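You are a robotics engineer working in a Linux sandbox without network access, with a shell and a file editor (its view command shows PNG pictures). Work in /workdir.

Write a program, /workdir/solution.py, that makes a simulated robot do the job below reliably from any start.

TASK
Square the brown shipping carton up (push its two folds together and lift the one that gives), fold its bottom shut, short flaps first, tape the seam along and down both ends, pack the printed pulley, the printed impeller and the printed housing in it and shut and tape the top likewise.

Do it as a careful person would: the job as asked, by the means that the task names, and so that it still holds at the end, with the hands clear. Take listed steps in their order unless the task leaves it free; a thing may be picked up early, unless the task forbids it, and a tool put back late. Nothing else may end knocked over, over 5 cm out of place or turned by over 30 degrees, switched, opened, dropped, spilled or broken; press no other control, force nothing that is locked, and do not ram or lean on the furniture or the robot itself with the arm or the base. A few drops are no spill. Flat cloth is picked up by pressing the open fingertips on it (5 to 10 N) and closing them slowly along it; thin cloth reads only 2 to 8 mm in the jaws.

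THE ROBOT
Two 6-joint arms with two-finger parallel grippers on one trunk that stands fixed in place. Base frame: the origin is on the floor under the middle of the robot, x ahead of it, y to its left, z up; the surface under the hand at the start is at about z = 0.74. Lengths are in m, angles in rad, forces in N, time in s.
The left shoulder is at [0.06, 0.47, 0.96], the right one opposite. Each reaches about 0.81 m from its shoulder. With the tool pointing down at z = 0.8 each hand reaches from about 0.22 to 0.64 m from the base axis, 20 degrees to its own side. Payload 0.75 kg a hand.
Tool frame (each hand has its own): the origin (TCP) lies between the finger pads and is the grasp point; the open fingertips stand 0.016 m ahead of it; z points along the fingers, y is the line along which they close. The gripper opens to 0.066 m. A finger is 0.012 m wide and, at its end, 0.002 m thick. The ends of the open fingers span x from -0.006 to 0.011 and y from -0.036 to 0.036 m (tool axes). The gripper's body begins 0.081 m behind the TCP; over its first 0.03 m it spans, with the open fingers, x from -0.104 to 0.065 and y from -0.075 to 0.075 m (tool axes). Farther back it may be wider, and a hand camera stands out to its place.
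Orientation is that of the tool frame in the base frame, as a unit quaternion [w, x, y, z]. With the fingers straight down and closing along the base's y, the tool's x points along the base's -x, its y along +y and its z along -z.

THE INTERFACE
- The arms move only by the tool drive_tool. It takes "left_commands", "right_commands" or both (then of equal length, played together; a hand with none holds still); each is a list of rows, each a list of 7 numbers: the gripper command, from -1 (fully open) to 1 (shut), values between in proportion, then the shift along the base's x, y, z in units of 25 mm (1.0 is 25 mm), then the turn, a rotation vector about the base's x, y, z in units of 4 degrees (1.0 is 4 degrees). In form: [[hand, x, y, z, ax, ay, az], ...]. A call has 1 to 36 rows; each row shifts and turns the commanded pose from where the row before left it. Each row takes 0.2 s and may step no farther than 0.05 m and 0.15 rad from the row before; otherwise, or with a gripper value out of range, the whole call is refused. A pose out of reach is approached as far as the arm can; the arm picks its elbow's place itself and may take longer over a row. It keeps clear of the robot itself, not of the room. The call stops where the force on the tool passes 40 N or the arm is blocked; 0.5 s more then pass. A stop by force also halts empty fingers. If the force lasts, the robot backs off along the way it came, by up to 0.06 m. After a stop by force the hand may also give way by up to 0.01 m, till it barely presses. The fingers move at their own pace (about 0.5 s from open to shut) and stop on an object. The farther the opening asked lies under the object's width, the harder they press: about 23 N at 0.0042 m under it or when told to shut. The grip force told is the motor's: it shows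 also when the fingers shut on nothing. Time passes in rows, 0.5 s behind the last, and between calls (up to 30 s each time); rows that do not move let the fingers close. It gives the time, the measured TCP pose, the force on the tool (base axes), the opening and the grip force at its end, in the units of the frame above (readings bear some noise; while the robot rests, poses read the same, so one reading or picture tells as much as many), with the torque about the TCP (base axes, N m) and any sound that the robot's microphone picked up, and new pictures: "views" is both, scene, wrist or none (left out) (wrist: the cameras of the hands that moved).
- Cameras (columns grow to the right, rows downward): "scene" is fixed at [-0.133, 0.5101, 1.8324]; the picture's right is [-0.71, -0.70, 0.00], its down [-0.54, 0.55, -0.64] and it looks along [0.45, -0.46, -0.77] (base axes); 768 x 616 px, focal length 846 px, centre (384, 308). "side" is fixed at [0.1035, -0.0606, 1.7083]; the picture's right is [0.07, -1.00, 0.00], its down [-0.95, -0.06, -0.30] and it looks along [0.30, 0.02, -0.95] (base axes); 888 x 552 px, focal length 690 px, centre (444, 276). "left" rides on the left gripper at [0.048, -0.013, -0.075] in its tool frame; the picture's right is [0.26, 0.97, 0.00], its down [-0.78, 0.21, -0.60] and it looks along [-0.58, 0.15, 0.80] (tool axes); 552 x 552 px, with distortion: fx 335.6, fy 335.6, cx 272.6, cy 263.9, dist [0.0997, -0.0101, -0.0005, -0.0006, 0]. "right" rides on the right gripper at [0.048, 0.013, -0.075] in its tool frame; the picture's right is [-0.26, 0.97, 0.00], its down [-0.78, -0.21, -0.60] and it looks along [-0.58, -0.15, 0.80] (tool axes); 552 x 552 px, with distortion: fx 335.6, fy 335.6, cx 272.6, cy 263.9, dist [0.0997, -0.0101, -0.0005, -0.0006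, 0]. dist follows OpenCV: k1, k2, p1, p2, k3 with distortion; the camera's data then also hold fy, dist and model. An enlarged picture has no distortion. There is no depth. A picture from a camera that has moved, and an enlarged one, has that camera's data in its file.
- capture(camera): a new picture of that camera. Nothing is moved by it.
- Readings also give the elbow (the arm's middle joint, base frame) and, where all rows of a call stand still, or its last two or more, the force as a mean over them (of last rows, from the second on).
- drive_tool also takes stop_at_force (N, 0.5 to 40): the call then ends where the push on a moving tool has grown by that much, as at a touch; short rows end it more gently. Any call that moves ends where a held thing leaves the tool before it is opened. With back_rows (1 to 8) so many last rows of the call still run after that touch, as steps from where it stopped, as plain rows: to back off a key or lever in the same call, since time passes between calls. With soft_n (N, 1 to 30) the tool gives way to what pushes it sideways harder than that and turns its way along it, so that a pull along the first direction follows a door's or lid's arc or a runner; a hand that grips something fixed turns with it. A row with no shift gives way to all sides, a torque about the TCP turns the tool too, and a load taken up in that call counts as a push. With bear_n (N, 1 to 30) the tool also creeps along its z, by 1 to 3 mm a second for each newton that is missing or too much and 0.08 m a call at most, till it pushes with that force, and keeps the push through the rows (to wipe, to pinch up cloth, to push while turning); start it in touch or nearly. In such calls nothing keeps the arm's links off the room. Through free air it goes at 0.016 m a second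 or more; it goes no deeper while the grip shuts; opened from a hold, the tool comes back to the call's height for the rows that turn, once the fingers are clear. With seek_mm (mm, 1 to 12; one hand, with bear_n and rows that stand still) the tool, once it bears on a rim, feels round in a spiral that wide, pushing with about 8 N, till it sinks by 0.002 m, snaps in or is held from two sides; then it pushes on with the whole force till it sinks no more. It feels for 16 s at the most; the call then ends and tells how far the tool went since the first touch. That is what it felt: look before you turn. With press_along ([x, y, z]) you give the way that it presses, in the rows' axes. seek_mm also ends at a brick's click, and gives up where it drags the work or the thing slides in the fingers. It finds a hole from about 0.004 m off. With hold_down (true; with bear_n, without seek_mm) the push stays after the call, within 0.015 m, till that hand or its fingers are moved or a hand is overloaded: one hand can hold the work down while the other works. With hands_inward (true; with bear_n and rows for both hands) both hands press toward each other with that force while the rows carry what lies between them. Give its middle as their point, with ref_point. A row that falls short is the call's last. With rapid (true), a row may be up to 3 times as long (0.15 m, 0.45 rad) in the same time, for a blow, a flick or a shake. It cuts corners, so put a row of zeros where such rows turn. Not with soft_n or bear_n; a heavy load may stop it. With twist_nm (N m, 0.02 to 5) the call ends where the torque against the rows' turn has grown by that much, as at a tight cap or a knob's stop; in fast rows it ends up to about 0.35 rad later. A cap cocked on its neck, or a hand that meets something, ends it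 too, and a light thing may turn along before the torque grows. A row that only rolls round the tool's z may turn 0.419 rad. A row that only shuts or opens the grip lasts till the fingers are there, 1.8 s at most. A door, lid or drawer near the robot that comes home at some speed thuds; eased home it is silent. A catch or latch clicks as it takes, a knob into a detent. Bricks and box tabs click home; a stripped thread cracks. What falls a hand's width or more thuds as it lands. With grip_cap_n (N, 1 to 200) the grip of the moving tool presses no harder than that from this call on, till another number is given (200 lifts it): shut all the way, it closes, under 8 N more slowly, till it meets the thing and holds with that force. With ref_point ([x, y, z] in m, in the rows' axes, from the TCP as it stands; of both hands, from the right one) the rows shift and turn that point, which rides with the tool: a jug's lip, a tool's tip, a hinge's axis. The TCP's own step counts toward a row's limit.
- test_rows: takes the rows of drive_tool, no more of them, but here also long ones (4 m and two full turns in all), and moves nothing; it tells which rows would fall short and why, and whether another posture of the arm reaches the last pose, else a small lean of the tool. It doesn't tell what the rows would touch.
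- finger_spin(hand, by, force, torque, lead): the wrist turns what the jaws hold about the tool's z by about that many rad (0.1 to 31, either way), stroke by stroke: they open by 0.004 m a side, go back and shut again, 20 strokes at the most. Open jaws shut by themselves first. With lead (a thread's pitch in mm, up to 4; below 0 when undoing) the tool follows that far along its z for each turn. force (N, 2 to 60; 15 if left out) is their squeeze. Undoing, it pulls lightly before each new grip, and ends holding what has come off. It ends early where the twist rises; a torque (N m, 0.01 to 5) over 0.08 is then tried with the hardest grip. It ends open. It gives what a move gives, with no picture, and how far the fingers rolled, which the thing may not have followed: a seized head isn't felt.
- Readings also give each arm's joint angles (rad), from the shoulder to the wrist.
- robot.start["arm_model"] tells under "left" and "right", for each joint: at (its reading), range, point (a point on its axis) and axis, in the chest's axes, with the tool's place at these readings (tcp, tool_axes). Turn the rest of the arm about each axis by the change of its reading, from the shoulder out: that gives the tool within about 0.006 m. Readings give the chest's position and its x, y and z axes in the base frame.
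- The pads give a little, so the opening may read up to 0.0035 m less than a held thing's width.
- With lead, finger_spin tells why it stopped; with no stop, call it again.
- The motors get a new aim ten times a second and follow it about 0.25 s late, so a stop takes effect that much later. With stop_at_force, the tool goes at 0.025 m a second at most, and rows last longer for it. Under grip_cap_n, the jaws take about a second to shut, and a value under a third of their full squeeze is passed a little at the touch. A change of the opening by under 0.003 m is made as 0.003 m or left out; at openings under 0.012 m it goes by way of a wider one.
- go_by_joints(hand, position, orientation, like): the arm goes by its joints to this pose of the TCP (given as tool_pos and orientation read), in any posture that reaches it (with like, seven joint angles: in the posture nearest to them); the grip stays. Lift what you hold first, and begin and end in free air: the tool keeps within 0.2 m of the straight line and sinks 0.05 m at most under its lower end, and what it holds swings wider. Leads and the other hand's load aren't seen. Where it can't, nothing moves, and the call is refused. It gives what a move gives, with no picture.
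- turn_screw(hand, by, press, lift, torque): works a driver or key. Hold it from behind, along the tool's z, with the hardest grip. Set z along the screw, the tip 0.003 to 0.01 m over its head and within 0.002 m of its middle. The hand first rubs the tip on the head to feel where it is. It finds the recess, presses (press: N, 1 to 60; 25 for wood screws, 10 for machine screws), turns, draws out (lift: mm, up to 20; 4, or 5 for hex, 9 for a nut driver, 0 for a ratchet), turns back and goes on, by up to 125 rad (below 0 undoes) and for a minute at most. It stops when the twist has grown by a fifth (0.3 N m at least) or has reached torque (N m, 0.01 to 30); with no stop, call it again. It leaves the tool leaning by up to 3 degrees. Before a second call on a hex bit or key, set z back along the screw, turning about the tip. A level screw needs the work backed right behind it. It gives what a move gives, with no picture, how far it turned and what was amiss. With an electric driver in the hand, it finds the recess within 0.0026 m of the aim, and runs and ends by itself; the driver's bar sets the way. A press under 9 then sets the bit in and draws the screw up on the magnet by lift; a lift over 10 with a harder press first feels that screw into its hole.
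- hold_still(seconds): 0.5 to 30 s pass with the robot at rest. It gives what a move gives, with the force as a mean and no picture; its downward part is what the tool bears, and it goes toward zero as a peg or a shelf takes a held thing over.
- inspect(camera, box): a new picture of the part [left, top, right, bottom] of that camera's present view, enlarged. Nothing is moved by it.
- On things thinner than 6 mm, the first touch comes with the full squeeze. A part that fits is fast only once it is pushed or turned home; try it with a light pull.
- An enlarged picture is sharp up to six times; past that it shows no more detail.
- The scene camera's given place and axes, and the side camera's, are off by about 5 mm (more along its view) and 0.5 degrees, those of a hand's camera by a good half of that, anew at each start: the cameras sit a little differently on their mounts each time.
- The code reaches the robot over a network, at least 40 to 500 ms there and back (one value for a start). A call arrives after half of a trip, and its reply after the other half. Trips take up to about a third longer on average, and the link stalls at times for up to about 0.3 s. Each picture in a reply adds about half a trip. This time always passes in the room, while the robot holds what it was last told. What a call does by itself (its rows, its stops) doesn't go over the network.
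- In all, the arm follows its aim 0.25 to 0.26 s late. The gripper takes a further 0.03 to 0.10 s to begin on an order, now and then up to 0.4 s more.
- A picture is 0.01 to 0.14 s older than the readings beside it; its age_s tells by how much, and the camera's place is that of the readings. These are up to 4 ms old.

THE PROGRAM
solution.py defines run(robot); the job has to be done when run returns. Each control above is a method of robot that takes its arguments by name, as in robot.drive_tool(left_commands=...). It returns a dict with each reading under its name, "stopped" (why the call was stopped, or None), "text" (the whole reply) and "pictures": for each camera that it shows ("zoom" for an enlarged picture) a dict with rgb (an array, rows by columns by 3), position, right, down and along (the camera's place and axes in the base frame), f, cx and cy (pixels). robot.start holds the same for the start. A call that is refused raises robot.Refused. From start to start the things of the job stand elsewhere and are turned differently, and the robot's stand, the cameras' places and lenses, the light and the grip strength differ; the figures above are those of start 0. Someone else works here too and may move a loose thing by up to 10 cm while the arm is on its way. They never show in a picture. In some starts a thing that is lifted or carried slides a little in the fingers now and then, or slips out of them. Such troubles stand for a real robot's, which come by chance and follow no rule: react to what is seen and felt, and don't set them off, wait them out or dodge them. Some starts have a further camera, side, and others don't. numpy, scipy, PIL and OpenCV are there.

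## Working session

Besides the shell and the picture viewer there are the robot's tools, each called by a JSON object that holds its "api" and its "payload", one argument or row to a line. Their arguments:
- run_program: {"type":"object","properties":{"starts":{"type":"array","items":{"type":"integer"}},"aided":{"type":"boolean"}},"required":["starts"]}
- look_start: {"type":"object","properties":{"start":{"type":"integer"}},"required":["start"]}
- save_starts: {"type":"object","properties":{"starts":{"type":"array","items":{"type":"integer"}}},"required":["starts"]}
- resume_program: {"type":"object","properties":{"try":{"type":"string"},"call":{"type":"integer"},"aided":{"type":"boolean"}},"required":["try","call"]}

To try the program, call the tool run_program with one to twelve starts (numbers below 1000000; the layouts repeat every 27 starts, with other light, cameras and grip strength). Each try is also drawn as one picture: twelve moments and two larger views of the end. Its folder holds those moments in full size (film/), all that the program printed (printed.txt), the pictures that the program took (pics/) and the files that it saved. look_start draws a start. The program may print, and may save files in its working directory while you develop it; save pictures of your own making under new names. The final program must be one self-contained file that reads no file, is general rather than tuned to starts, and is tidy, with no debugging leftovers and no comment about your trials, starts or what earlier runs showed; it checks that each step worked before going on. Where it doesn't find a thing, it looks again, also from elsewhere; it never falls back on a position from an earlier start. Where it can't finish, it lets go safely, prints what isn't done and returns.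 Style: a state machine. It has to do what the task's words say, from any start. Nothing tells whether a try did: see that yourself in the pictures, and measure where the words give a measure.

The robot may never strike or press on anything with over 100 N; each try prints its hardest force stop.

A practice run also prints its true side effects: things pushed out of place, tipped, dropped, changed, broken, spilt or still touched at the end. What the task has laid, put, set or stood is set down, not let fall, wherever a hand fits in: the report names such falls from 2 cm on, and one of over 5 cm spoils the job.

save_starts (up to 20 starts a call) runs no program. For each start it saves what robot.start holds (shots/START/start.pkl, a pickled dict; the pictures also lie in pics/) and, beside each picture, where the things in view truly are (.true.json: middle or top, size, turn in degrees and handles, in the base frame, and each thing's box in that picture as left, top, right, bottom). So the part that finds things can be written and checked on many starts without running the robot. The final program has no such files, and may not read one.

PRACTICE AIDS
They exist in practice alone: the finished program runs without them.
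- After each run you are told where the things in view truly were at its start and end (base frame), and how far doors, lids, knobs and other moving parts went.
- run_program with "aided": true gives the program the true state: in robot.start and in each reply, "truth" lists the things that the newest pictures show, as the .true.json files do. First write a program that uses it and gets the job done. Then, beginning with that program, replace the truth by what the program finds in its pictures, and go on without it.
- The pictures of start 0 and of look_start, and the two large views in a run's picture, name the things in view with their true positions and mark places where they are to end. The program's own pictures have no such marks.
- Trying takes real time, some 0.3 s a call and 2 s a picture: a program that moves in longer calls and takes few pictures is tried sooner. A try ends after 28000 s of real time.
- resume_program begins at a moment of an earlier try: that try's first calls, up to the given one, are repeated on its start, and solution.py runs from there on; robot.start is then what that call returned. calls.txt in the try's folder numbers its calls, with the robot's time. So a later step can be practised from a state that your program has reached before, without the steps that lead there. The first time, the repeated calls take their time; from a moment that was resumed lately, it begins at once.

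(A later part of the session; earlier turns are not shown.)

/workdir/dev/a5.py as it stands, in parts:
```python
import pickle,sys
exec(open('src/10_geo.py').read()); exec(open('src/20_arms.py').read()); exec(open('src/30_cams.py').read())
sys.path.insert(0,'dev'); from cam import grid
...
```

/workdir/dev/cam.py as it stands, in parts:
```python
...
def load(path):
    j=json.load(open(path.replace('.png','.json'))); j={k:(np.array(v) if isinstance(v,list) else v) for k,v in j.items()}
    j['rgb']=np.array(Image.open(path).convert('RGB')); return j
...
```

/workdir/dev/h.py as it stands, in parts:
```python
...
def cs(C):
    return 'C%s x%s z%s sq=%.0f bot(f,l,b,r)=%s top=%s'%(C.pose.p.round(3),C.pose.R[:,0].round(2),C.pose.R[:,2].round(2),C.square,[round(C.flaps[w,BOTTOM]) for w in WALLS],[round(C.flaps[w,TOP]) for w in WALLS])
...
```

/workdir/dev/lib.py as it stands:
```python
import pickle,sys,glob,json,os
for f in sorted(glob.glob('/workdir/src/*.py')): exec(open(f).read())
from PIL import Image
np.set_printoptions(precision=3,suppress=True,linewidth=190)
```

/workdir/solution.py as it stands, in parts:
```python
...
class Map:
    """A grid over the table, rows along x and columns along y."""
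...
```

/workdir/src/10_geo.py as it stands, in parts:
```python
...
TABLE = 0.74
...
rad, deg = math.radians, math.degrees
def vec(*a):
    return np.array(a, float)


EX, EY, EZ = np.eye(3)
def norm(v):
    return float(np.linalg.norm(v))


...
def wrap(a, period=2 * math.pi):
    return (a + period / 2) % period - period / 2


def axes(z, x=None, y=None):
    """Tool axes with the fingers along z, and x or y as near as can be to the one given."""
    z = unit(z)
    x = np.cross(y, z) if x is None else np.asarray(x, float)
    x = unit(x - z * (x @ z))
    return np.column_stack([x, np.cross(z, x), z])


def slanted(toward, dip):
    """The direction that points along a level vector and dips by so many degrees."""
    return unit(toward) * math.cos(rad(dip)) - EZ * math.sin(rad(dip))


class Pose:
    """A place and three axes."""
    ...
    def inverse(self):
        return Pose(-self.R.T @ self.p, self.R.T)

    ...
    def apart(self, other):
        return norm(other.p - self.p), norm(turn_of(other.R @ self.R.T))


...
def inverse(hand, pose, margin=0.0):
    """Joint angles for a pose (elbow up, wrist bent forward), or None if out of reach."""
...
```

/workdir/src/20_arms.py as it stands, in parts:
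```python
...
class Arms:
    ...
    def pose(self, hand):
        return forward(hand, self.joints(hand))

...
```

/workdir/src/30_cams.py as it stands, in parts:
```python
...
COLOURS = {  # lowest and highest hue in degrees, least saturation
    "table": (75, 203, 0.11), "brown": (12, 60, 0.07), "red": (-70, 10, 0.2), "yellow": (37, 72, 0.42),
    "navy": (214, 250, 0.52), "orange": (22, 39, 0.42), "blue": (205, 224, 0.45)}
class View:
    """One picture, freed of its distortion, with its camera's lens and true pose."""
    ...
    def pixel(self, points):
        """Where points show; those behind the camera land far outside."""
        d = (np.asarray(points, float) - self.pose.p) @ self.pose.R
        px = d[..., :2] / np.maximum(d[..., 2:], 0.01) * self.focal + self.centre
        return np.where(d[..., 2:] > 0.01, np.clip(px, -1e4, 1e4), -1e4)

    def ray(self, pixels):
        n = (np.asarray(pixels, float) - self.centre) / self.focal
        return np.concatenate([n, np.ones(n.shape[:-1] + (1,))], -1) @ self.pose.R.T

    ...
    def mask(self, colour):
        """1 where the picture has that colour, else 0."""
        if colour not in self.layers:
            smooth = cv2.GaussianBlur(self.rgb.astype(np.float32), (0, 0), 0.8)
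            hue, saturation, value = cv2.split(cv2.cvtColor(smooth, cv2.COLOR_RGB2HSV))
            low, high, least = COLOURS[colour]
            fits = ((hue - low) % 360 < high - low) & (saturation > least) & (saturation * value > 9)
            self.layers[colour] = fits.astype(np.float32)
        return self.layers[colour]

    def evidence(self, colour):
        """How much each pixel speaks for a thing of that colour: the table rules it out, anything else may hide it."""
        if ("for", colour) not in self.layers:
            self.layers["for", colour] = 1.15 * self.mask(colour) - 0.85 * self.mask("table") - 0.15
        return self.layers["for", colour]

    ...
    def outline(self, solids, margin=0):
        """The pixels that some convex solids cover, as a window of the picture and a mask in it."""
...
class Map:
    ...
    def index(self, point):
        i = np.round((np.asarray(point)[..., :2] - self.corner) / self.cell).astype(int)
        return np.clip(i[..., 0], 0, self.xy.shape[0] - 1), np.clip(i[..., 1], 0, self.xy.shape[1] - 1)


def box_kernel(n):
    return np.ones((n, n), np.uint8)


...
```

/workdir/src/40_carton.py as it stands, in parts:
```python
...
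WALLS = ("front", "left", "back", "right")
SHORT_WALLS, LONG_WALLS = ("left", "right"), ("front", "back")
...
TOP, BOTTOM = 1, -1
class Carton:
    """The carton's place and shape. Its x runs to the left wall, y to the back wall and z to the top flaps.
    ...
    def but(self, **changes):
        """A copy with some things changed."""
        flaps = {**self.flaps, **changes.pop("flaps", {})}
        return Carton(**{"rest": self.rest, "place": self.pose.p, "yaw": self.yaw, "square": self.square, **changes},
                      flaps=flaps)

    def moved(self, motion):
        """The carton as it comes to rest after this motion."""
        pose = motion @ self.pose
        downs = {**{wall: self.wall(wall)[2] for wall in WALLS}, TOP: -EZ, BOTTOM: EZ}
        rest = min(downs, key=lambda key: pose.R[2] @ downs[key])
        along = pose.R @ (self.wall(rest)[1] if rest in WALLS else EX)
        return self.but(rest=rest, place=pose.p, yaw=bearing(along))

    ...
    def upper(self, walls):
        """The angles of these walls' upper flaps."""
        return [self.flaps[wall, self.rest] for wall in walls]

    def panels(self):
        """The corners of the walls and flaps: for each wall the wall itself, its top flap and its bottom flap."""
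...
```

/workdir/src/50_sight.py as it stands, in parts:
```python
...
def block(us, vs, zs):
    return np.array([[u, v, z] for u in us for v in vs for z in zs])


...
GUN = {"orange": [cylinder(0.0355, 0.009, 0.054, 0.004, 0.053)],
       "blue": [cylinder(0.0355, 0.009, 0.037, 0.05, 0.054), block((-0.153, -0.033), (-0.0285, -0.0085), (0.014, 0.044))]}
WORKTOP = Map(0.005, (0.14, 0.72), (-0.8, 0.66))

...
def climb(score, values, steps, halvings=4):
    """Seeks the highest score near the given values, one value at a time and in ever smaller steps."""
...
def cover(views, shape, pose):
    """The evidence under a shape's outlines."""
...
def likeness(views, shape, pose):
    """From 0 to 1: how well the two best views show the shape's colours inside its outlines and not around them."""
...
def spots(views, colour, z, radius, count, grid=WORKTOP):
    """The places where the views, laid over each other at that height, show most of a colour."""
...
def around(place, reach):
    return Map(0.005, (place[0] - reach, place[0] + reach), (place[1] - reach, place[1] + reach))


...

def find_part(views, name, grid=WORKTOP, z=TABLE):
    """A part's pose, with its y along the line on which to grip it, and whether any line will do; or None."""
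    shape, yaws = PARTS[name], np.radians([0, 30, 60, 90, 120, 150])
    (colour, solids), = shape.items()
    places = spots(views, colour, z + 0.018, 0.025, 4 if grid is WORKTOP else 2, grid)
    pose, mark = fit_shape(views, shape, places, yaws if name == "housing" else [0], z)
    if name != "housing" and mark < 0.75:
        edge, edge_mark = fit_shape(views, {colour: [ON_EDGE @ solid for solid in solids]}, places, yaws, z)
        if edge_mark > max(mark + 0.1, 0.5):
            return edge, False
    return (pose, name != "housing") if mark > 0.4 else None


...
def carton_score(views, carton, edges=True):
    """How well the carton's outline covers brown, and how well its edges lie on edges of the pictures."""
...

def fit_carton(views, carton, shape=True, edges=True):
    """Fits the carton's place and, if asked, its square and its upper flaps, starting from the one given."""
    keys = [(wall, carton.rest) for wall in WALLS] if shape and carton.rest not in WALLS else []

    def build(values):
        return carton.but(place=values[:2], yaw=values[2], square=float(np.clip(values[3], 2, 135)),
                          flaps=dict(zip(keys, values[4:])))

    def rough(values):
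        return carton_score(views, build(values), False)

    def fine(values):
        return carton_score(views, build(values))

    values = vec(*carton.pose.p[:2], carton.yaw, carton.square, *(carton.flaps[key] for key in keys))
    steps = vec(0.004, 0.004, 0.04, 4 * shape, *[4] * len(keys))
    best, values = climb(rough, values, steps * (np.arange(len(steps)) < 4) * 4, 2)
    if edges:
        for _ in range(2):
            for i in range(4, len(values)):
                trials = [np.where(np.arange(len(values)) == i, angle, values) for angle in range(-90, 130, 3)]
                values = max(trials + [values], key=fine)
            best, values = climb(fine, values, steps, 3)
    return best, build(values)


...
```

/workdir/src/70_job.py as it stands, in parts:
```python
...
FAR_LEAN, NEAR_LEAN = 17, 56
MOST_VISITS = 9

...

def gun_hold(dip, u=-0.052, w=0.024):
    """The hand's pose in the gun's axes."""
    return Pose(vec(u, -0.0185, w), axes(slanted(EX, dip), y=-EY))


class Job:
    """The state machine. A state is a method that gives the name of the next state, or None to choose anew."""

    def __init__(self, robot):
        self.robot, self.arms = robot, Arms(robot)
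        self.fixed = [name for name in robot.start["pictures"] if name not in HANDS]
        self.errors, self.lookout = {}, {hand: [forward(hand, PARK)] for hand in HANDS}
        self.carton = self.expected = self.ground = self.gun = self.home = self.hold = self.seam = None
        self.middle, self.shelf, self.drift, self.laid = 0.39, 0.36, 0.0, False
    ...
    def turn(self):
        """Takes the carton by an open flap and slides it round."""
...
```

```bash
        def touch(hand, root, out, angle, gap=0.0):
            ahead = np.cross(out, EZ) * SIDE[hand]
            if hand == "right":
                along, normal = flap_axes(out, angle)
                R, back = leaning(-out, 22), 0.008
                corner = (-0.006 * np.sign(R[:, 0] @ normal), 0, 0)
            else:
                along, normal = flap_axes(out, angle)
                first, last = axes(slanted(-out, 50), x=-ahead), leaning(ahead, 55)
                R = Pose(root, first).toward(Pose(root, last), np.interp(angle, [10, 80], [0, 1])).R
                back = np.interp(angle, [10, 40], [0.024, 0.03])
                corner = (np.interp(angle, [10, 40], [0, 0.006]), 0.019 * np.sign(R[:, 1] @ out), 0)
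            pose = tip_at(root - ahead * back + along * 0.058 + normal * (CARD / 2 + gap), R, corner)
            return pose, -normal * 0.4 / 0.058

        arms, carton = self.arms, self.carton
        angles = self.reach_flaps(LONG_WALLS, touch, 0.05, 0.03, {"left": opening(0.036), "right": SHUT})
        for ends in ((30, 30), (70, 90), (90, 90)):
            ends = {hand: max(end, angles[hand]) for hand, end in zip(HANDS, ends)}
            self.bend(LONG_WALLS, touch, {hand: (angles[hand], ends[hand]) for hand in HANDS})
            self.check_lag("long")
            angles = ends
        arms.press({"left": -EZ * 16, "right": np.zeros(3)})
        arms.shift({"right": vec(0, -0.08, 0.06)})
        self.withdraw(["right"])
        shut = carton.but(square=90, flaps={(wall, carton.rest): 90 for wall in WALLS})
        seen = fit_carton(self.pictures(["right"]), shut, LONG_WALLS)[1]
        self.carton = self.expected = seen
        if min(seen.upper(LONG_WALLS)) < 78:
            raise Trouble("the long flaps are not held shut")
        return "take_gun"

    # ---- the tape

    def gun_arc(self, gun, degrees):
        """The hand lifts the handle while the roller stays on the table, so that the gun swings in the fingers."""
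        grip = gun @ gun_hold(90, -0.048, 0.025)
        return [grip + gun.R @ vec(1 - math.cos(rad(angle)), 0, math.sin(rad(angle))) * 0.2 for angle in degrees]

    @staticmethod
    def within_wrist(gun):
        """The gun's pose, turned about the grip just so far that the wrist can follow."""
        grip = gun @ gun_hold(90).p
        for angle in sorted(range(-16, 17), key=abs):
            turned = gun.about(grip, EZ * rad(angle))
            if ease("right", [turned @ gun_hold(90) + turned.R @ vec(0.06, 0, 0.2) * t for t in (0, 0.5, 1)]) > 0.07:
                return turned
        raise Trouble("the tape gun is out of reach")

    def grip_gun(self):
        """Looks for the gun, and shuts the fingers on its handle with the hand's camera toward the roll."""
        arms = self.arms
        for choice in range(4):
            views = self.peer("right", self.gun.p, choice) if choice < 3 else self.sweep(["right"])
            found = find_gun(views, around(self.gun.p, 0.18) if choice < 2 else WORKTOP)
            if found is None:
                continue
            self.gun, gun = found, self.within_wrist(found)
            grip, = self.gun_arc(gun, [0])
            arms.swing({"right": grip + EZ * 0.13})
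            arms.move({"right": grip + EZ * 0.07})
            found = find_gun(self.pictures(["right"]), around(gun.p, 0.15))
            if found is None or norm(found @ gun_hold(90).p - self.gun @ gun_hold(90).p) < 0.012:
                break
            self.gun = found
            arms.move({"right": grip + EZ * 0.13})
        else:
            raise Trouble("the tape gun is not seen")
        arms.grip["right"] = opening(0.05)
        arms.move({"right": grip + EZ * 0.04})
        arms.settle(["right"])
        arms.move({"right": grip}, step=0.015)
        self.held["right"] = "gun"
        arms.set_grip({"right": SHUT})
        self.check_hold("right")
        return gun

    def lift_gun(self):
        arms, gun = self.arms, self.grip_gun()
        arms.load["right"], self.hold = (3.5, vec(0.05, 0, 0.05)), gun_hold(42)
        path = self.gun_arc(gun, range(10, 51, 10))
        arms.follow({"right": path + [path[-1] + EZ * 0.05]}, step=0.02, rest=3)
        self.check_hold("right")

    def see_hold(self):
        """Measures how the gun sits in the hand."""
        arms = self.arms
        self.check_hold("right")
        self.hold = fit_hold(self.pictures(["right"]), arms.pose("right"), self.hold)
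        arms.load["right"] = 3.5, self.hold.inverse() @ vec(0.02, -0.005, 0.025)
        arms.contact["right"] = self.hold.inverse() @ ROLLER

    def gun_tool(self, along, up, lean, aside=0.0):
        """The hand's pose for the roller so far along the seam and above it, the gun leaning back by so many degrees."""
        R = turn(-EY * rad(lean)) @ np.column_stack([-EZ, EX, -EY])
        return self.seam @ Pose(vec(along, self.drift + aside, up) - R @ ROLLER, R) @ self.hold

    def take_gun(self):
        arms = self.arms
        undisturbed = self.gun is self.home
        self.lift_gun()
        if undisturbed:
            self.home = self.gun
        top = self.carton.pose.p[2] + CREASE["front"] + CARD / 2
        self.seam, self.drift = placed(*self.carton.pose.p[:2], wrap(self.carton.yaw, math.pi), top), 0.0
        arms.swing({"right": GUN_ALOFT})
        arms.swing({"right": self.gun_tool(0.09, 0.03, FAR_LEAN, -0.22)})
        self.see_hold()
        arms.follow({"right": [self.gun_tool(0.145, 0.02, FAR_LEAN, aside) for aside in (-0.12, 0)]})
        return "tape_far_wall"

    def lead_roller(self, points, step=0.012, steer=0.0):
        """Leads the roller through points (along, up, lean, push along, push up). True if tape was heard to run."""
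        arms = self.arms
        arms.follow({"right": [self.gun_tool(*point[:3]) for point in points]}, step=step, twist=0.08,
                    pushes={"right": [self.seam.R @ vec(point[3], 0, point[4]) for point in points]})
        self.check_hold("right")
        self.drift -= steer * (self.seam.inverse() @ arms.pose("right") @ arms.contact["right"])[1]
        return arms.heard("rip")

    def tape_wall(self, side, lean, depths):
        """Rolls over an end wall, harder each time, until tape has been heard to run all the way."""
        heard = 0
        for push in (5.5, 6.5, 8):
            self.lead_roller([(side * (AT_WALL + 0.018), depths[0], lean, 0, 0)])
            self.arms.settle(["right"])
            self.lead_roller([(side * AT_WALL, depths[0], lean, 0, 0), (side * AT_WALL, depths[0], lean, -2.5 * side, 0)], 0.006)
            heard += self.arms.heard("rip")
            heard += sum(self.lead_roller([(side * AT_WALL, depth, lean, -push * side, side)], 0.007) for depth in depths)
            if heard >= 2:
                return
        raise Trouble("the tape does not take on the end wall")

    def tape_far_wall(self):
        self.tape_wall(1, FAR_LEAN, (-0.056, -0.04, -0.022))
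        self.lead_roller([(AT_WALL, -0.01, FAR_LEAN, -3, 1), (AT_WALL + 0.002, 0, FAR_LEAN, 0, 2), (AT_WALL + 0.002, 0.026, FAR_LEAN, 0, 2)])
        return "tape_seam"

    def tape_seam(self):
        """Rolls toward the robot; once the first length holds the flaps, the left hand moves over to the rim."""
        arms, heard = self.arms, 0
        self.lead_roller([(0.104, 0.026, 15, 0, 0)], steer=0.7)
        self.lead_roller([(0.102, ROLLER_RADIUS, 13, 0, 0), (0.102, ROLLER_RADIUS, 13, 0, -8)], 0.007, 0.5)
        heard += arms.heard("rip")
        for along in np.arange(0.08, -0.11, -0.02):
            if 0.03 < along < 0.05:
                self.hold_rim()
            heard += self.lead_roller([(along, ROLLER_RADIUS, 8, -1.5, -8)], steer=0.6)
        if heard < 6:
            raise Trouble("the tape does not take on the seam")
        self.lead_roller([(-0.1, ROLLER_RADIUS, 10, 0, 0), (-0.103, 0.024, 10, 0, 0), (-AT_WALL - 0.018, 0.022, 30, 0, 0)])
        return "tape_near_wall"

    def hold_rim(self):
        arms = self.arms
        rim = self.seam @ tip_at(vec(0, 0.062, 0.001), leaning(-EY, 45), (0.006, 0, 0))
        arms.press({"left": np.zeros(3)})
        arms.shift({"left": vec(-0.01, 0.02, 0.03)})
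        arms.grip["left"] = OPEN
        arms.move({"left": rim + vec(0, 0.01, 0.025)})
        arms.move({"left": rim}, step=0.012)
        arms.press({"left": -EZ * 14})

    def tape_near_wall(self):
        self.tape_wall(-1, NEAR_LEAN, (-0.018, -0.036, -0.056))
        return "cut"

    def cut(self):
        """Tilts the gun until its teeth part the tape."""
        arms = self.arms
        flush = self.gun_tool(-AT_WALL, -0.052, 39)
        teeth = flush @ self.hold.inverse() @ TEETH
        for lean in range(51, 20, -5):
            arms.move({"right": flush.about(teeth, self.seam.R[:, 1] * rad(39 - lean))}, twist=0.05,
                      push={"right": self.seam.R @ vec(4, 0, -2)})
            if arms.heard("snap"):
                break
        else:
            raise Trouble("the tape does not part")
        self.laid = True
        arms.press({"right": np.zeros(3)})
        arms.shift({"right": self.seam.R @ vec(-0.02, 0, 0.01)}, step=0.01)
        arms.shift({"right": EZ * 0.09}, step=0.025)
        arms.press({"left": np.zeros(3)})
        arms.shift({"left": vec(0, 0.04, 0.08)})
        self.withdraw(["left"])
        arms.shift({"right": vec(0.08, -0.15, 0)})
        return "return_gun"

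    def return_gun(self):
        """Lays the gun back where it lay: roller first, then the handle swings down."""
        arms = self.arms
        if "right" not in self.held:
            self.lift_gun()
        self.check_hold("right")
        home = self.within_wrist(self.home)
        path = self.gun_arc(home, (48, 40, 30, 20, 10, 0))
        if arms.goal("right").p[1] > -0.33:
            arms.swing({"right": GUN_ALOFT})
        arms.swing({"right": path[0] + EZ * 0.09})
        arms.move({"right": path[0] + EZ * 0.015}, step=0.02)
        arms.load["right"] = 1.5, np.zeros(3)
        arms.follow({"right": path}, step=0.012)
        arms.load["right"], arms.contact["right"] = (0.0, np.zeros(3)), EZ * TIP
        self.release("right", 0.05)
        arms.shift({"right": EZ * 0.12})
        self.gun = find_gun(self.peer("right", home.p), around(home.p, 0.15)) or home


GUN_ALOFT = Pose(vec(0.4, -0.42, 1.04), axes(-EZ, x=-EY))


def run(robot):
    Job(robot).run()
E
```

```text
(no output)
```

```bash
cd /workdir && python - <<'E'
s=open('src/50_sight.py').read()
s=s.replace('''WORKTOP = Map(''','''GUN_FRAME = block((-0.045, 0.155), (-0.063, 0.0), (0, 0.055))
WORKTOP = Map(''')
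s=s.replace('''def find_part(views, name, grid=WORKTOP, z=TABLE):
    """A part's pose, with its y along the line on which to grip it, and whether any line will do; or None."""''','''def find_part(views, name, gun, grid=WORKTOP, z=TABLE):
    """A part's pose, with its y along the line on which to grip it, and whether any line will do; or None."""''')
s=s.replace('''    places = spots(views, colour, z + 0.018, 0.025, 4 if grid is WORKTOP else 2, grid)
''','''    places = spots(views, colour, z + 0.018, 0.025, 5 if grid is WORKTOP else 2, grid)
    if gun:
        body = gun @ np.linspace((-0.15, -0.0185, 0), (0.06, 0.005, 0), 12)
        places = [place for place in places if np.linalg.norm(body[:, :2] - place, axis=1).min() > 0.05]
    if not places:
        return None
''')
a=s.index('def fit_carton')
s=s[:a]+'''def fit_carton(views, carton, walls=WALLS, squares=True, edges=True):
    """Fits the carton's place, its square and the upper flaps of these walls, starting from the one given."""
    keys = [(wall, carton.rest) for wall in walls if carton.rest not in WALLS]

    def build(values):
        return carton.but(place=values[:2], yaw=values[2], square=float(np.clip(values[3], 2, 135)),
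                          flaps=dict(zip(keys, values[4:])))

    def rough(values):
        return carton_score(views, build(values), False)

    def fine(values):
        return carton_score(views, build(values))

    values = vec(*carton.pose.p[:2], carton.yaw, carton.square, *(carton.flaps[key] for key in keys))
    steps = vec(0.004, 0.004, 0.04, 4 * squares, *[4] * len(keys))
    best, values = climb(rough, values, steps * (np.arange(len(steps)) < 4) * 4, 2)
    for _ in range((1 + bool(keys)) * edges):
        for i in range(4, len(values)):
            trials = [np.where(np.arange(len(values)) == i, angle, values) for angle in range(-75, 126, 3)]
            values = max(trials + [values], key=fine)
        best, values = climb(fine, values, steps, 3)
    return best, build(values)


def carton_likeness(views, carton):
    return likeness(views, {"brown": list(carton.panels() - carton.pose.p)}, Pose(carton.pose.p, np.eye(3)))


def best_carton(views, guesses, keep, walls=WALLS, squares=True):
    """The guesses are fitted by their outlines, and the best of them by their edges too."""
    rough = sorted((fit_carton(views, guess, (), squares, False) for guess in guesses), key=lambda fit: -fit[0])
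    kept = []
    for _, carton in rough:
        if len(kept) < keep and all(carton.rest != other.rest or carton.apart(other) > 0.01 for other in kept):
            kept.append(carton)
    return max((fit_carton(views, carton, walls, squares) for carton in kept), key=lambda fit: fit[0])


def find_flat_carton(views):
    guesses = [Carton("front", place, rad(yaw), 2) for place in spots(views, "brown", TABLE + 0.01, 0.12, 2)
               for yaw in (30, 90, 150)]
    carton = best_carton(views, guesses, 1, squares=False)[1]
    fits = [fit_carton(views, carton.but(yaw=carton.yaw + flip), squares=False) for flip in (0, math.pi)]
    carton = max(fits, key=lambda fit: fit[0])[1]
    return carton if carton_likeness(views, carton) > 0.6 else None


def find_carton(views, guesses, anyhow):
    """The carton, if it is much like one of the guesses, wherever it stands; with anyhow, also if it is not."""
    place, = spots(views, "brown", guesses[0].pose.p[2], 0.1, 1, around(guesses[0].pose.p, 0.25))
    score, carton = best_carton(views, guesses + [guess.but(place=place) for guess in guesses], 2)
    if anyhow:
        turns = [Pose(np.zeros(3), turn(EZ * rad(yaw)) @ turn(tumble)) for yaw in (0, 45, 90, 135)
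                 for tumble in (0 * EZ, EX * math.pi / 2, EY * math.pi / 2, -EY * math.pi / 2)]
        others = [guesses[0].moved(motion).but(place=place) for motion in turns]
        other_score, other = best_carton(views, others + [others[0].but(square=20)], 3)
        carton = other if other_score > 1.03 * score else carton
    return carton if carton_likeness(views, carton) > (0.6 if anyhow else 0.78) else None


def follow_carton(views, carton):
    """The carton's present place, its shape being known."""
    place, = spots(views, "brown", carton.pose.p[2], 0.1, 1, around(carton.pose.p, 0.15))
    return best_carton(views, [carton, carton.but(place=place)], 2, (), False)[1]


def gun_hold(dip, u=-0.052, w=0.024):
    """The hand's pose in the gun's axes."""
    return Pose(vec(u, -0.0185, w), axes(slanted(EX, dip), y=-EY))


def fit_hold(views, tool, hold):
    """How the gun sits in the hand: it can swing between the pads and slide along them."""
    def score(values):
        return cover(views, GUN, tool @ gun_hold(*values).inverse())

    start = deg(math.asin(-hold.R[2, 2])), hold.p[0], hold.p[2]
    return gun_hold(*climb(score, start, [4, 0.004, 0.002], 3)[1])


'''
open('src/50_sight.py','w').write(s)
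s=open('src/70_job.py').read()
a=s.index('def gun_hold'); b=s.index('class Job')
s=s[:a]+s[b:]
s=s.replace('GUN_ALOFT = Pose(vec(0.4, -0.42, 1.04), axes(-EZ, x=-EY))\n\n\n','').replace('MOST_VISITS','GUN_ALOFT = Pose(vec(0.4, -0.42, 1.04), axes(-EZ, x=-EY))\nMOST_VISITS',1)
open('src/70_job.py','w').write(s)
E
cat > dev/old.py <<'E'
exec(open('/workdir/dev/lib.py').read())
import time
def oldlook(f):
    tag,V,C,TR,H=pickle.load(open(f,'rb')); W=[]
    for d in V:
        v=View.__new__(View); v.name=d['name']; v.focal=d['focal']; v.centre=d['centre']; v.rgb=d['rgb']; v.layers={}; v.size=np.array(v.rgb.shape[1::-1]); v.pose=Pose(**d['pose'])
        if d['dist'].any(): v.rgb=cv2.undistort(v.rgb,np.vstack([np.column_stack([np.diag(v.focal),v.centre]),EZ]),d['dist'])
        W.append(v)
    c=Carton(TOP,(0,0),0,C['square'],C['flaps']); c.pose=Pose(C['pose']['p'],C['pose']['R']); return tag,W,c.moved(Pose(np.zeros(3),np.eye(3))),c
def diff(a,b):
    return '%s d%s yaw%.1f sq%.0f/%.0f'%(a.rest if a.rest==b.rest else (a.rest,b.rest),np.round((a.pose.p-b.pose.p)*1e3).astype(int),deg(wrap(a.yaw-b.yaw)),a.square,b.square)+('' if a.rest in WALLS or b.rest in WALLS else ' f%s/%s'%(np.round(a.upper(WALLS)).astype(int),np.round(b.upper(WALLS)).astype(int)))
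E
cat > /tmp/a.py <<'E'
exec(open('/workdir/dev/old.py').read())
rng=np.random.default_rng(0)
for f in sorted(glob.glob('runs/*/look_*.pkl'))[int(sys.argv[1])::2]:
    tag,W,C,c0=oldlook(f)
    for nm,U in(('all',W),('noside',W[1:])):
        g=C.but(place=C.pose.p+rng.normal(0,.02,3),yaw=C.yaw+rng.normal(0,.1),square=85 if C.square>30 else 2,flaps={k:v+rng.normal(0,10) for k,v in C.flaps.items() if k[1]==C.rest})
        t=time.time(); s,r=best_carton(U,[g],1); print(f[5:8],tag,nm,diff(r,C),'L%.2f %.1fs'%(carton_likeness(U,r),time.time()-t),'dz%.0f'%((C.pose.p-c0.pose.p)[2]*1e3))
E
export OMP_NUM_THREADS=1; (python /tmp/a.py 0 > /tmp/o1 &  python /tmp/a.py 1 > /tmp/o2; wait); cat /tmp/o1 /tmp/o2 | sort | sed 's/0\././g; s/  */ /g; s/\[ /[/g'
```

```text
022 flat all front d[3 -4 1] yaw-.5 sq2/2 L.97 .6s dz-0
022 flat noside front d[3 -3 0] yaw-.6 sq2/2 L.97 .3s dz-0
022 start all front d[2 -4 0] yaw-.3 sq2/2 L.97 .6s dz-0
022 start noside front d[2 -4 0] yaw-.3 sq2/2 L.97 .3s dz-0
023 flat all front d[3 -3 0] yaw-.3 sq2/2 L.97 .5s dz-0
023 flat noside front d[3 -3 0] yaw-.5 sq2/2 L.97 .3s dz-0
023 free all front d[2 -5 1] yaw-.3 sq35/34 L.92 .5s dz-0
023 free all front d[4 -5 0] yaw-.3 sq33/33 L.88 .6s dz-0
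023 free noside front d[2 -5 1] yaw-.5 sq35/34 L.92 .3s dz-0
023 free noside front d[3 -5 0] yaw-.3 sq33/33 L.88 .3s dz-0
024 flat all front d[3 -3 0] yaw-.3 sq2/2 L.97 .6s dz-0
024 flat noside front d[3 -4 0] yaw-.3 sq2/2 L.97 .3s dz-0
025 flat all front d[3 -5 1] yaw-.7 sq2/2 L.97 .5s dz-0
025 flat noside front d[3 -4 1] yaw-.6 sq2/2 L.96 .3s dz-0
025 free all front d[3 -4 0] yaw-.3 sq36/36 L.90 .6s dz-0
025 free noside front d[3 -5 0] yaw-.3 sq36/36 L.90 .4s dz-0
025 start all front d[3 -4 0] yaw-.4 sq2/2 L.97 .5s dz-0
025 start noside front d[2 -4 0] yaw-.3 sq2/2 L.96 .3s dz-0
026 flat all front d[3 -4 1] yaw-.5 sq2/2 L.97 .5s dz-0
026 flat noside front d[3 -4 1] yaw-.6 sq2/2 L.96 .3s dz-0
026 free all -1 d[2 -5 0] yaw-.6 sq62/61 f[0 -2 -2 43]/[-1 1 -1 6] L.64 3.3s dz0
026 free all front d[3 -4 0] yaw-.4 sq81/80 L.92 .5s dz-0
026 free noside -1 d[-3 -13 0] yaw-6.7 sq58/61 f[65 -50 -26 84]/[-1 1 -1 6] L.35 2.5s dz0
026 free noside front d[3 -4 0] yaw-.5 sq81/80 L.87 .3s dz-0
026 stands all -1 d[2 -5 0] yaw-.7 sq90/90 f[1 -2 0 1]/[1 0 0 0] L.84 3.2s dz0
026 stands noside -1 d[2 -5 0] yaw-.6 sq90/90 f[2 -2 -1 0]/[1 0 0 0] L.84 2.6s dz0
027 free all -1 d[3 -4 0] yaw-.6 sq88/88 f[-2 70 2 68]/[-2 72 -1 69] L.79 3.3s dz0
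027 free noside -1 d[3 -5 0] yaw-1.0 sq88/88 f[-2 70 36 48]/[-2 72 -1 69] L.38 2.5s dz0
028 yawed all -1 d[2 -5 0] yaw-.5 sq87/87 f[-2 69 48 68]/[-1 71 -1 69] L.76 2.9s dz0
028 yawed noside -1 d[2 -6 0] yaw1.6 sq85/87 f[-4 92 49 62]/[-1 71 -1 69] L.76 2.4s dz0
030 free all -1 d[2 -4 0] yaw-.4 sq88/88 f[-1 92 0 91]/[1 93 0 92] L.90 3.2s dz0
030 free noside -1 d[2 -5 0] yaw-.5 sq88/88 f[0 92 0 -54]/[1 93 0 92] L.77 2.6s dz0
030 yawed all -1 d[1 -6 0] yaw-.5 sq87/87 f[-4 92 50 84]/[1 93 -1 92] L.76 3.7s dz0
030 yawed noside -1 d[1 -8 0] yaw.7 sq86/87 f[-5 94 55 -11]/[1 93 -1 92] L.73 2.3s dz0
039 taped all -1 d[2 -4 0] yaw-.1 sq88/88 f[80 41 99 86]/[90 93 90 92] L.88 2.9s dz0
039 taped noside -1 d[2 -5 0] yaw.3 sq87/88 f[80 41 -54 84]/[90 93 90 92] L.81 2.3s dz0
040 taped all -1 d[2 -4 0] yaw-.0 sq87/88 f[81 44 83 87]/[90 93 90 92] L.87 2.9s dz0
040 taped noside -1 d[1 -5 0] yaw-.7 sq88/88 f[80 43 -54 88]/[90 93 90 92] L.81 2.4s dz0
042 taped all -1 d[1 -5 0] yaw-.5 sq88/88 f[80 43 126 86]/[90 93 90 92] L.87 2.7s dz0
042 taped noside -1 d[2 -5 0] yaw-.3 sq87/88 f[80 43 -54 88]/[90 93 90 92] L.81 2.5s dz0
043 spread all 1 d[3 -5 0] yaw-.2 sq88/88 f[-50 0 -46 0]/[-47 0 -46 0] L.83 2.8s dz1
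043 spread noside 1 d[2 -5 0] yaw-1.3 sq86/88 f[-49 2 114 0]/[-47 0 -46 0] L.82 2.0s dz1
043 stands all 1 d[3 -6 0] yaw.2 sq88/88 f[-2 -1 4 0]/[1 0 1 0] L.86 2.7s dz1
043 stands noside 1 d[3 -6 0] yaw1.0 sq89/88 f[-2 0 3 0]/[1 0 1 0] L.82 2.2s dz1
```

```bash
cd /workdir && cat >> dev/old.py <<'E'
def panel(W,cs,size=300,mask='brown',r=.2):
    top=[];bot=[]
    for v in W:
        c=v.pixel(cs[0].pose.p); R=r*v.focal[0]/norm(cs[0].pose.p-v.pose.p); k=size/2/R; M=np.array([[k,0,size/2-k*c[0]],[0,k,size/2-k*c[1]]])
        im=cv2.warpAffine(v.rgb,M,(size,size)); m=cv2.warpAffine(((v.evidence(mask)+1)*127).astype(np.uint8),M,(size,size)); m=np.dstack([m]*3)
        for C,col in zip(cs,((255,0,255),(0,160,255))):
            for q in C.panels(): cv2.polylines(m,[(v.pixel(q)*k+M[:,2]).round().astype(np.int32)],True,col,1,cv2.LINE_AA)
        top.append(im); bot.append(m)
    return np.vstack([np.hstack(top),np.hstack(bot)])
E
cat > /tmp/a.py <<'E'
exec(open('/workdir/dev/old.py').read())
o=[]
for f in('runs/030_start15/look_124.pkl','runs/027_start15/look_121.pkl'):
    tag,W,C,c0=oldlook(f); s,r=best_carton(W,[C],1); o.append(panel(W,[r],300))
Image.fromarray(np.vstack(o)).save('/tmp/m.png')
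E
python /tmp/a.py
```

```text
(no output)
```

View /tmp/m.png

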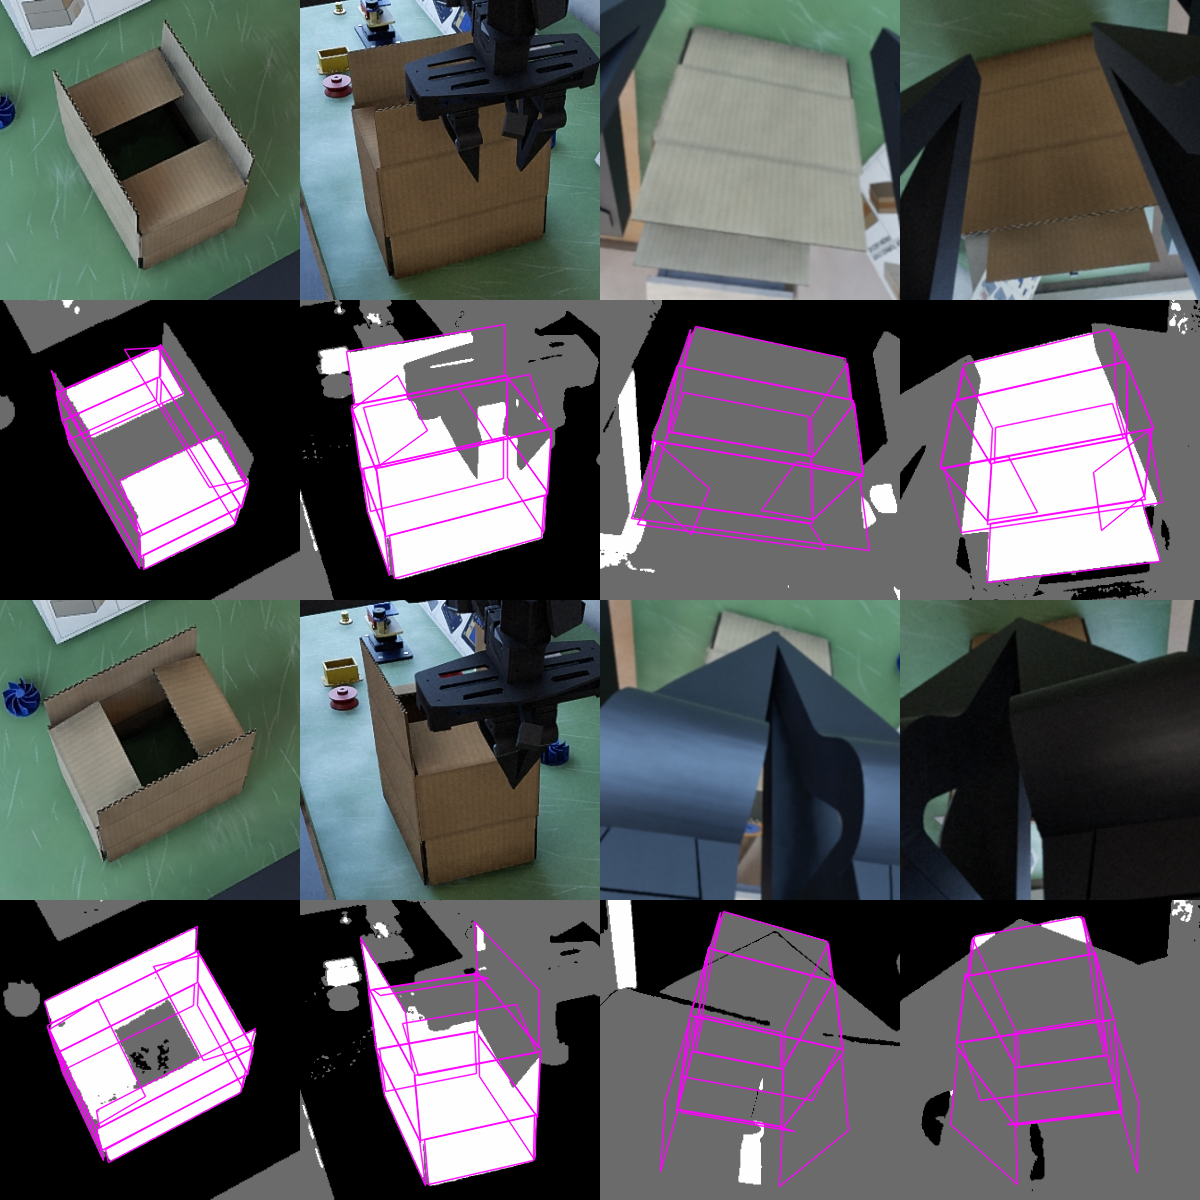

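```bash
cd /workdir && cat > /tmp/a.py <<'E'
exec(open('/workdir/dev/old.py').read())
im=np.full((420,1100,3),255,np.uint8)
for h in range(-40,320,20): cv2.line(im,((h+40)*3,0),((h+40)*3,420),(225,)*3); cv2.putText(im,str(h),((h+40)*3,415),0,.35,(0,0,0))
for s in range(9): cv2.line(im,(0,400-s*50),(1100,400-s*50),(225,)*3); cv2.putText(im,str(s/10),(1070,400-s*50),0,.35,(0,0,0))
rng=np.random.default_rng(0)
for f in sorted(glob.glob('runs/*/look_*.pkl')):
    tag,W,C,c0=oldlook(f)
    for v in W:
        win,m=v.outline(list(C.panels()+vec(.0025,-.0045,0)),60); hsv=cv2.cvtColor(cv2.GaussianBlur(v.rgb.astype(np.float32),(0,0),.8),cv2.COLOR_RGB2HSV)[win]
        for sel,col in((cv2.dilate(m,box_kernel(9))==0,(0,170,0)),(cv2.erode(m,box_kernel(9))>0,(200,0,0))):
            a=hsv[sel&(hsv[...,2]>50)]; a=a[rng.integers(len(a),size=250)] if len(a) else a
            im[np.clip(400-a[:,1]*500,0,419).astype(int),((a[:,0]+40)%360*3).astype(int)]=col
Image.fromarray(im).save('/tmp/m.png')
E
python /tmp/a.py
```

```text
(no output)
```

View /tmp/m.png

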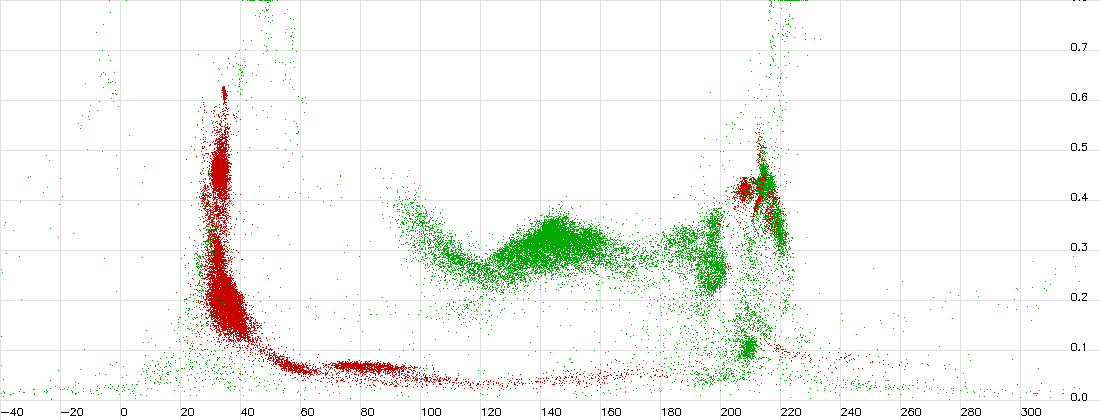

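```bash
cd /workdir && python - <<'E'
s=open('src/30_cams.py').read()
s=s.replace('"table": (75, 203, 0.11), "brown": (12, 60, 0.07),','"table": (75, 203, 0.15), "brown": (15, 55, 0.1),')
s=s.replace('''            self.layers[colour] = fits.astype(np.float32)
''','''            if colour == "brown":  # in a strong light card looks grey, which can be told only against the table
                rays = self.ray(np.stack(np.meshgrid(*map(np.arange, self.size)), -1))
                x, y, _ = np.moveaxis(self.pose.p + rays * (TABLE - self.pose.p[2]) / np.minimum(rays[..., 2:], -1e-3), -1, 0)
                fits |= (saturation < 0.15) & (value > 85) & (x > 0.27) & (x < 0.57) & (np.abs(y) < 0.6)
            self.layers[colour] = fits.astype(np.float32)
''')
s=s.replace('''            self.layers["for", colour] = 1.15 * self.mask(colour) - 0.85 * self.mask("table") - 0.15
''','''            doubt = 0.03 if colour == "brown" else 0.15
            self.layers["for", colour] = (1 + doubt) * self.mask(colour) - (1 - doubt) * self.mask("table") - doubt
''')
open('src/30_cams.py','w').write(s)
s=open('src/50_sight.py').read()
s=s.replace('''    keys = [(wall, carton.rest) for wall in walls if carton.rest not in WALLS]
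''','''    keys = [(wall, carton.rest) for wall in walls if carton.rest not in WALLS]
    keys = [key for key in keys if key[0] in LONG_WALLS or min(carton.upper(LONG_WALLS)) < 30]
''')
s=s.replace('''        return carton_score(views, build(values))

    values = vec(''','''        return carton_score(views, build(values)) - 15 * np.minimum(np.abs(values - start)[4:], 40).sum()

    start = values = vec(''')
open('src/50_sight.py','w').write(s)
E
cat > /tmp/a.py <<'E'
exec(open('/workdir/dev/old.py').read())
rng=np.random.default_rng(0)
for f in sorted(glob.glob('runs/*/look_*.pkl'))[11+int(sys.argv[1])::2]:
    tag,W,C,c0=oldlook(f)
    for nm,U in(('all',W),('noside',W[1:])):
        g=C.but(place=C.pose.p+rng.normal(0,.02,3),yaw=C.yaw+rng.normal(0,.1),square=85 if C.square>30 else 2,flaps={k:v+rng.normal(0,10) for k,v in C.flaps.items() if k[1]==C.rest})
        t=time.time(); s,r=best_carton(U,[g],1); print(f[5:8],tag,nm,diff(r,C),'L%.2f %.1fs'%(carton_likeness(U,r),time.time()-t))
E
export OMP_NUM_THREADS=1; (python /tmp/a.py 0 > /tmp/o1 &  python /tmp/a.py 1 > /tmp/o2; wait); cat /tmp/o1 /tmp/o2 | sort | sed 's/0\././g; s/  */ /g; s/\[ /[/g'
```

```text
026 free all -1 d[2 -5 0] yaw-.5 sq62/61 f[1 2 -2 10]/[-1 1 -1 6] L.71 2.9s
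026 free noside -1 d[2 -4 0] yaw-.3 sq62/61 f[0 0 -4 1]/[-1 1 -1 6] L.38 2.2s
026 stands all -1 d[2 -5 0] yaw-.5 sq90/90 f[1 -2 0 1]/[1 0 0 0] L.89 2.6s
026 stands noside -1 d[1 -3 0] yaw-.0 sq89/90 f[1 0 -2 0]/[1 0 0 0] L.83 2.0s
027 free all -1 d[2 -4 0] yaw-.3 sq88/88 f[-2 70 0 66]/[-2 72 -1 69] L.81 2.7s
027 free noside -1 d[2 -4 0] yaw-.7 sq88/88 f[-3 70 -2 47]/[-2 72 -1 69] L.38 1.9s
028 yawed all -1 d[1 -4 0] yaw-.9 sq87/87 f[-2 69 -2 70]/[-1 71 -1 69] L.82 2.6s
028 yawed noside -1 d[2 -6 0] yaw1.6 sq85/87 f[-4 70 49 66]/[-1 71 -1 69] L.76 1.8s
030 free all -1 d[2 -4 0] yaw-.3 sq88/88 f[-1 92 0 91]/[1 93 0 92] L.91 2.7s
030 free noside -1 d[1 -4 0] yaw-.4 sq88/88 f[0 92 -1 -54]/[1 93 0 92] L.85 2.1s
030 yawed all -1 d[2 -3 0] yaw-.3 sq87/87 f[-2 92 -2 87]/[1 93 -1 92] L.84 2.7s
030 yawed noside -1 d[2 -3 0] yaw-1.8 sq89/87 f[2 90 -2 -13]/[1 93 -1 92] L.72 2.0s
039 taped all -1 d[2 -4 0] yaw-.3 sq87/88 f[66 99 77 95]/[90 93 90 92] L.95 1.6s
039 taped noside -1 d[2 -4 0] yaw-.4 sq88/88 f[80 81 -55 87]/[90 93 90 92] L.88 1.2s
040 taped all -1 d[2 -4 0] yaw-.3 sq88/88 f[80 99 86 95]/[90 93 90 92] L.96 1.7s
040 taped noside -1 d[2 -4 0] yaw-.6 sq88/88 f[80 81 -54 87]/[90 93 90 92] L.88 1.2s
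042 taped all -1 d[2 -4 0] yaw-.2 sq87/88 f[96 71 78 98]/[90 93 90 92] L.95 1.6s
042 taped noside -1 d[2 -5 0] yaw-.1 sq87/88 f[80 102 -54 112]/[90 93 90 92] L.88 1.2s
043 spread all 1 d[3 -4 0] yaw-.5 sq87/88 f[-48 -1 -47 1]/[-47 0 -46 0] L.94 2.7s
043 spread noside 1 d[3 -4 0] yaw-.4 sq87/88 f[-48 0 -47 1]/[-47 0 -46 0] L.86 2.2s
043 stands all 1 d[3 -5 0] yaw.1 sq88/88 f[-2 -1 2 0]/[1 0 1 0] L.90 2.5s
043 stands noside 1 d[3 -5 0] yaw.2 sq88/88 f[-2 0 1 0]/[1 0 1 0] L.85 2.0s
```

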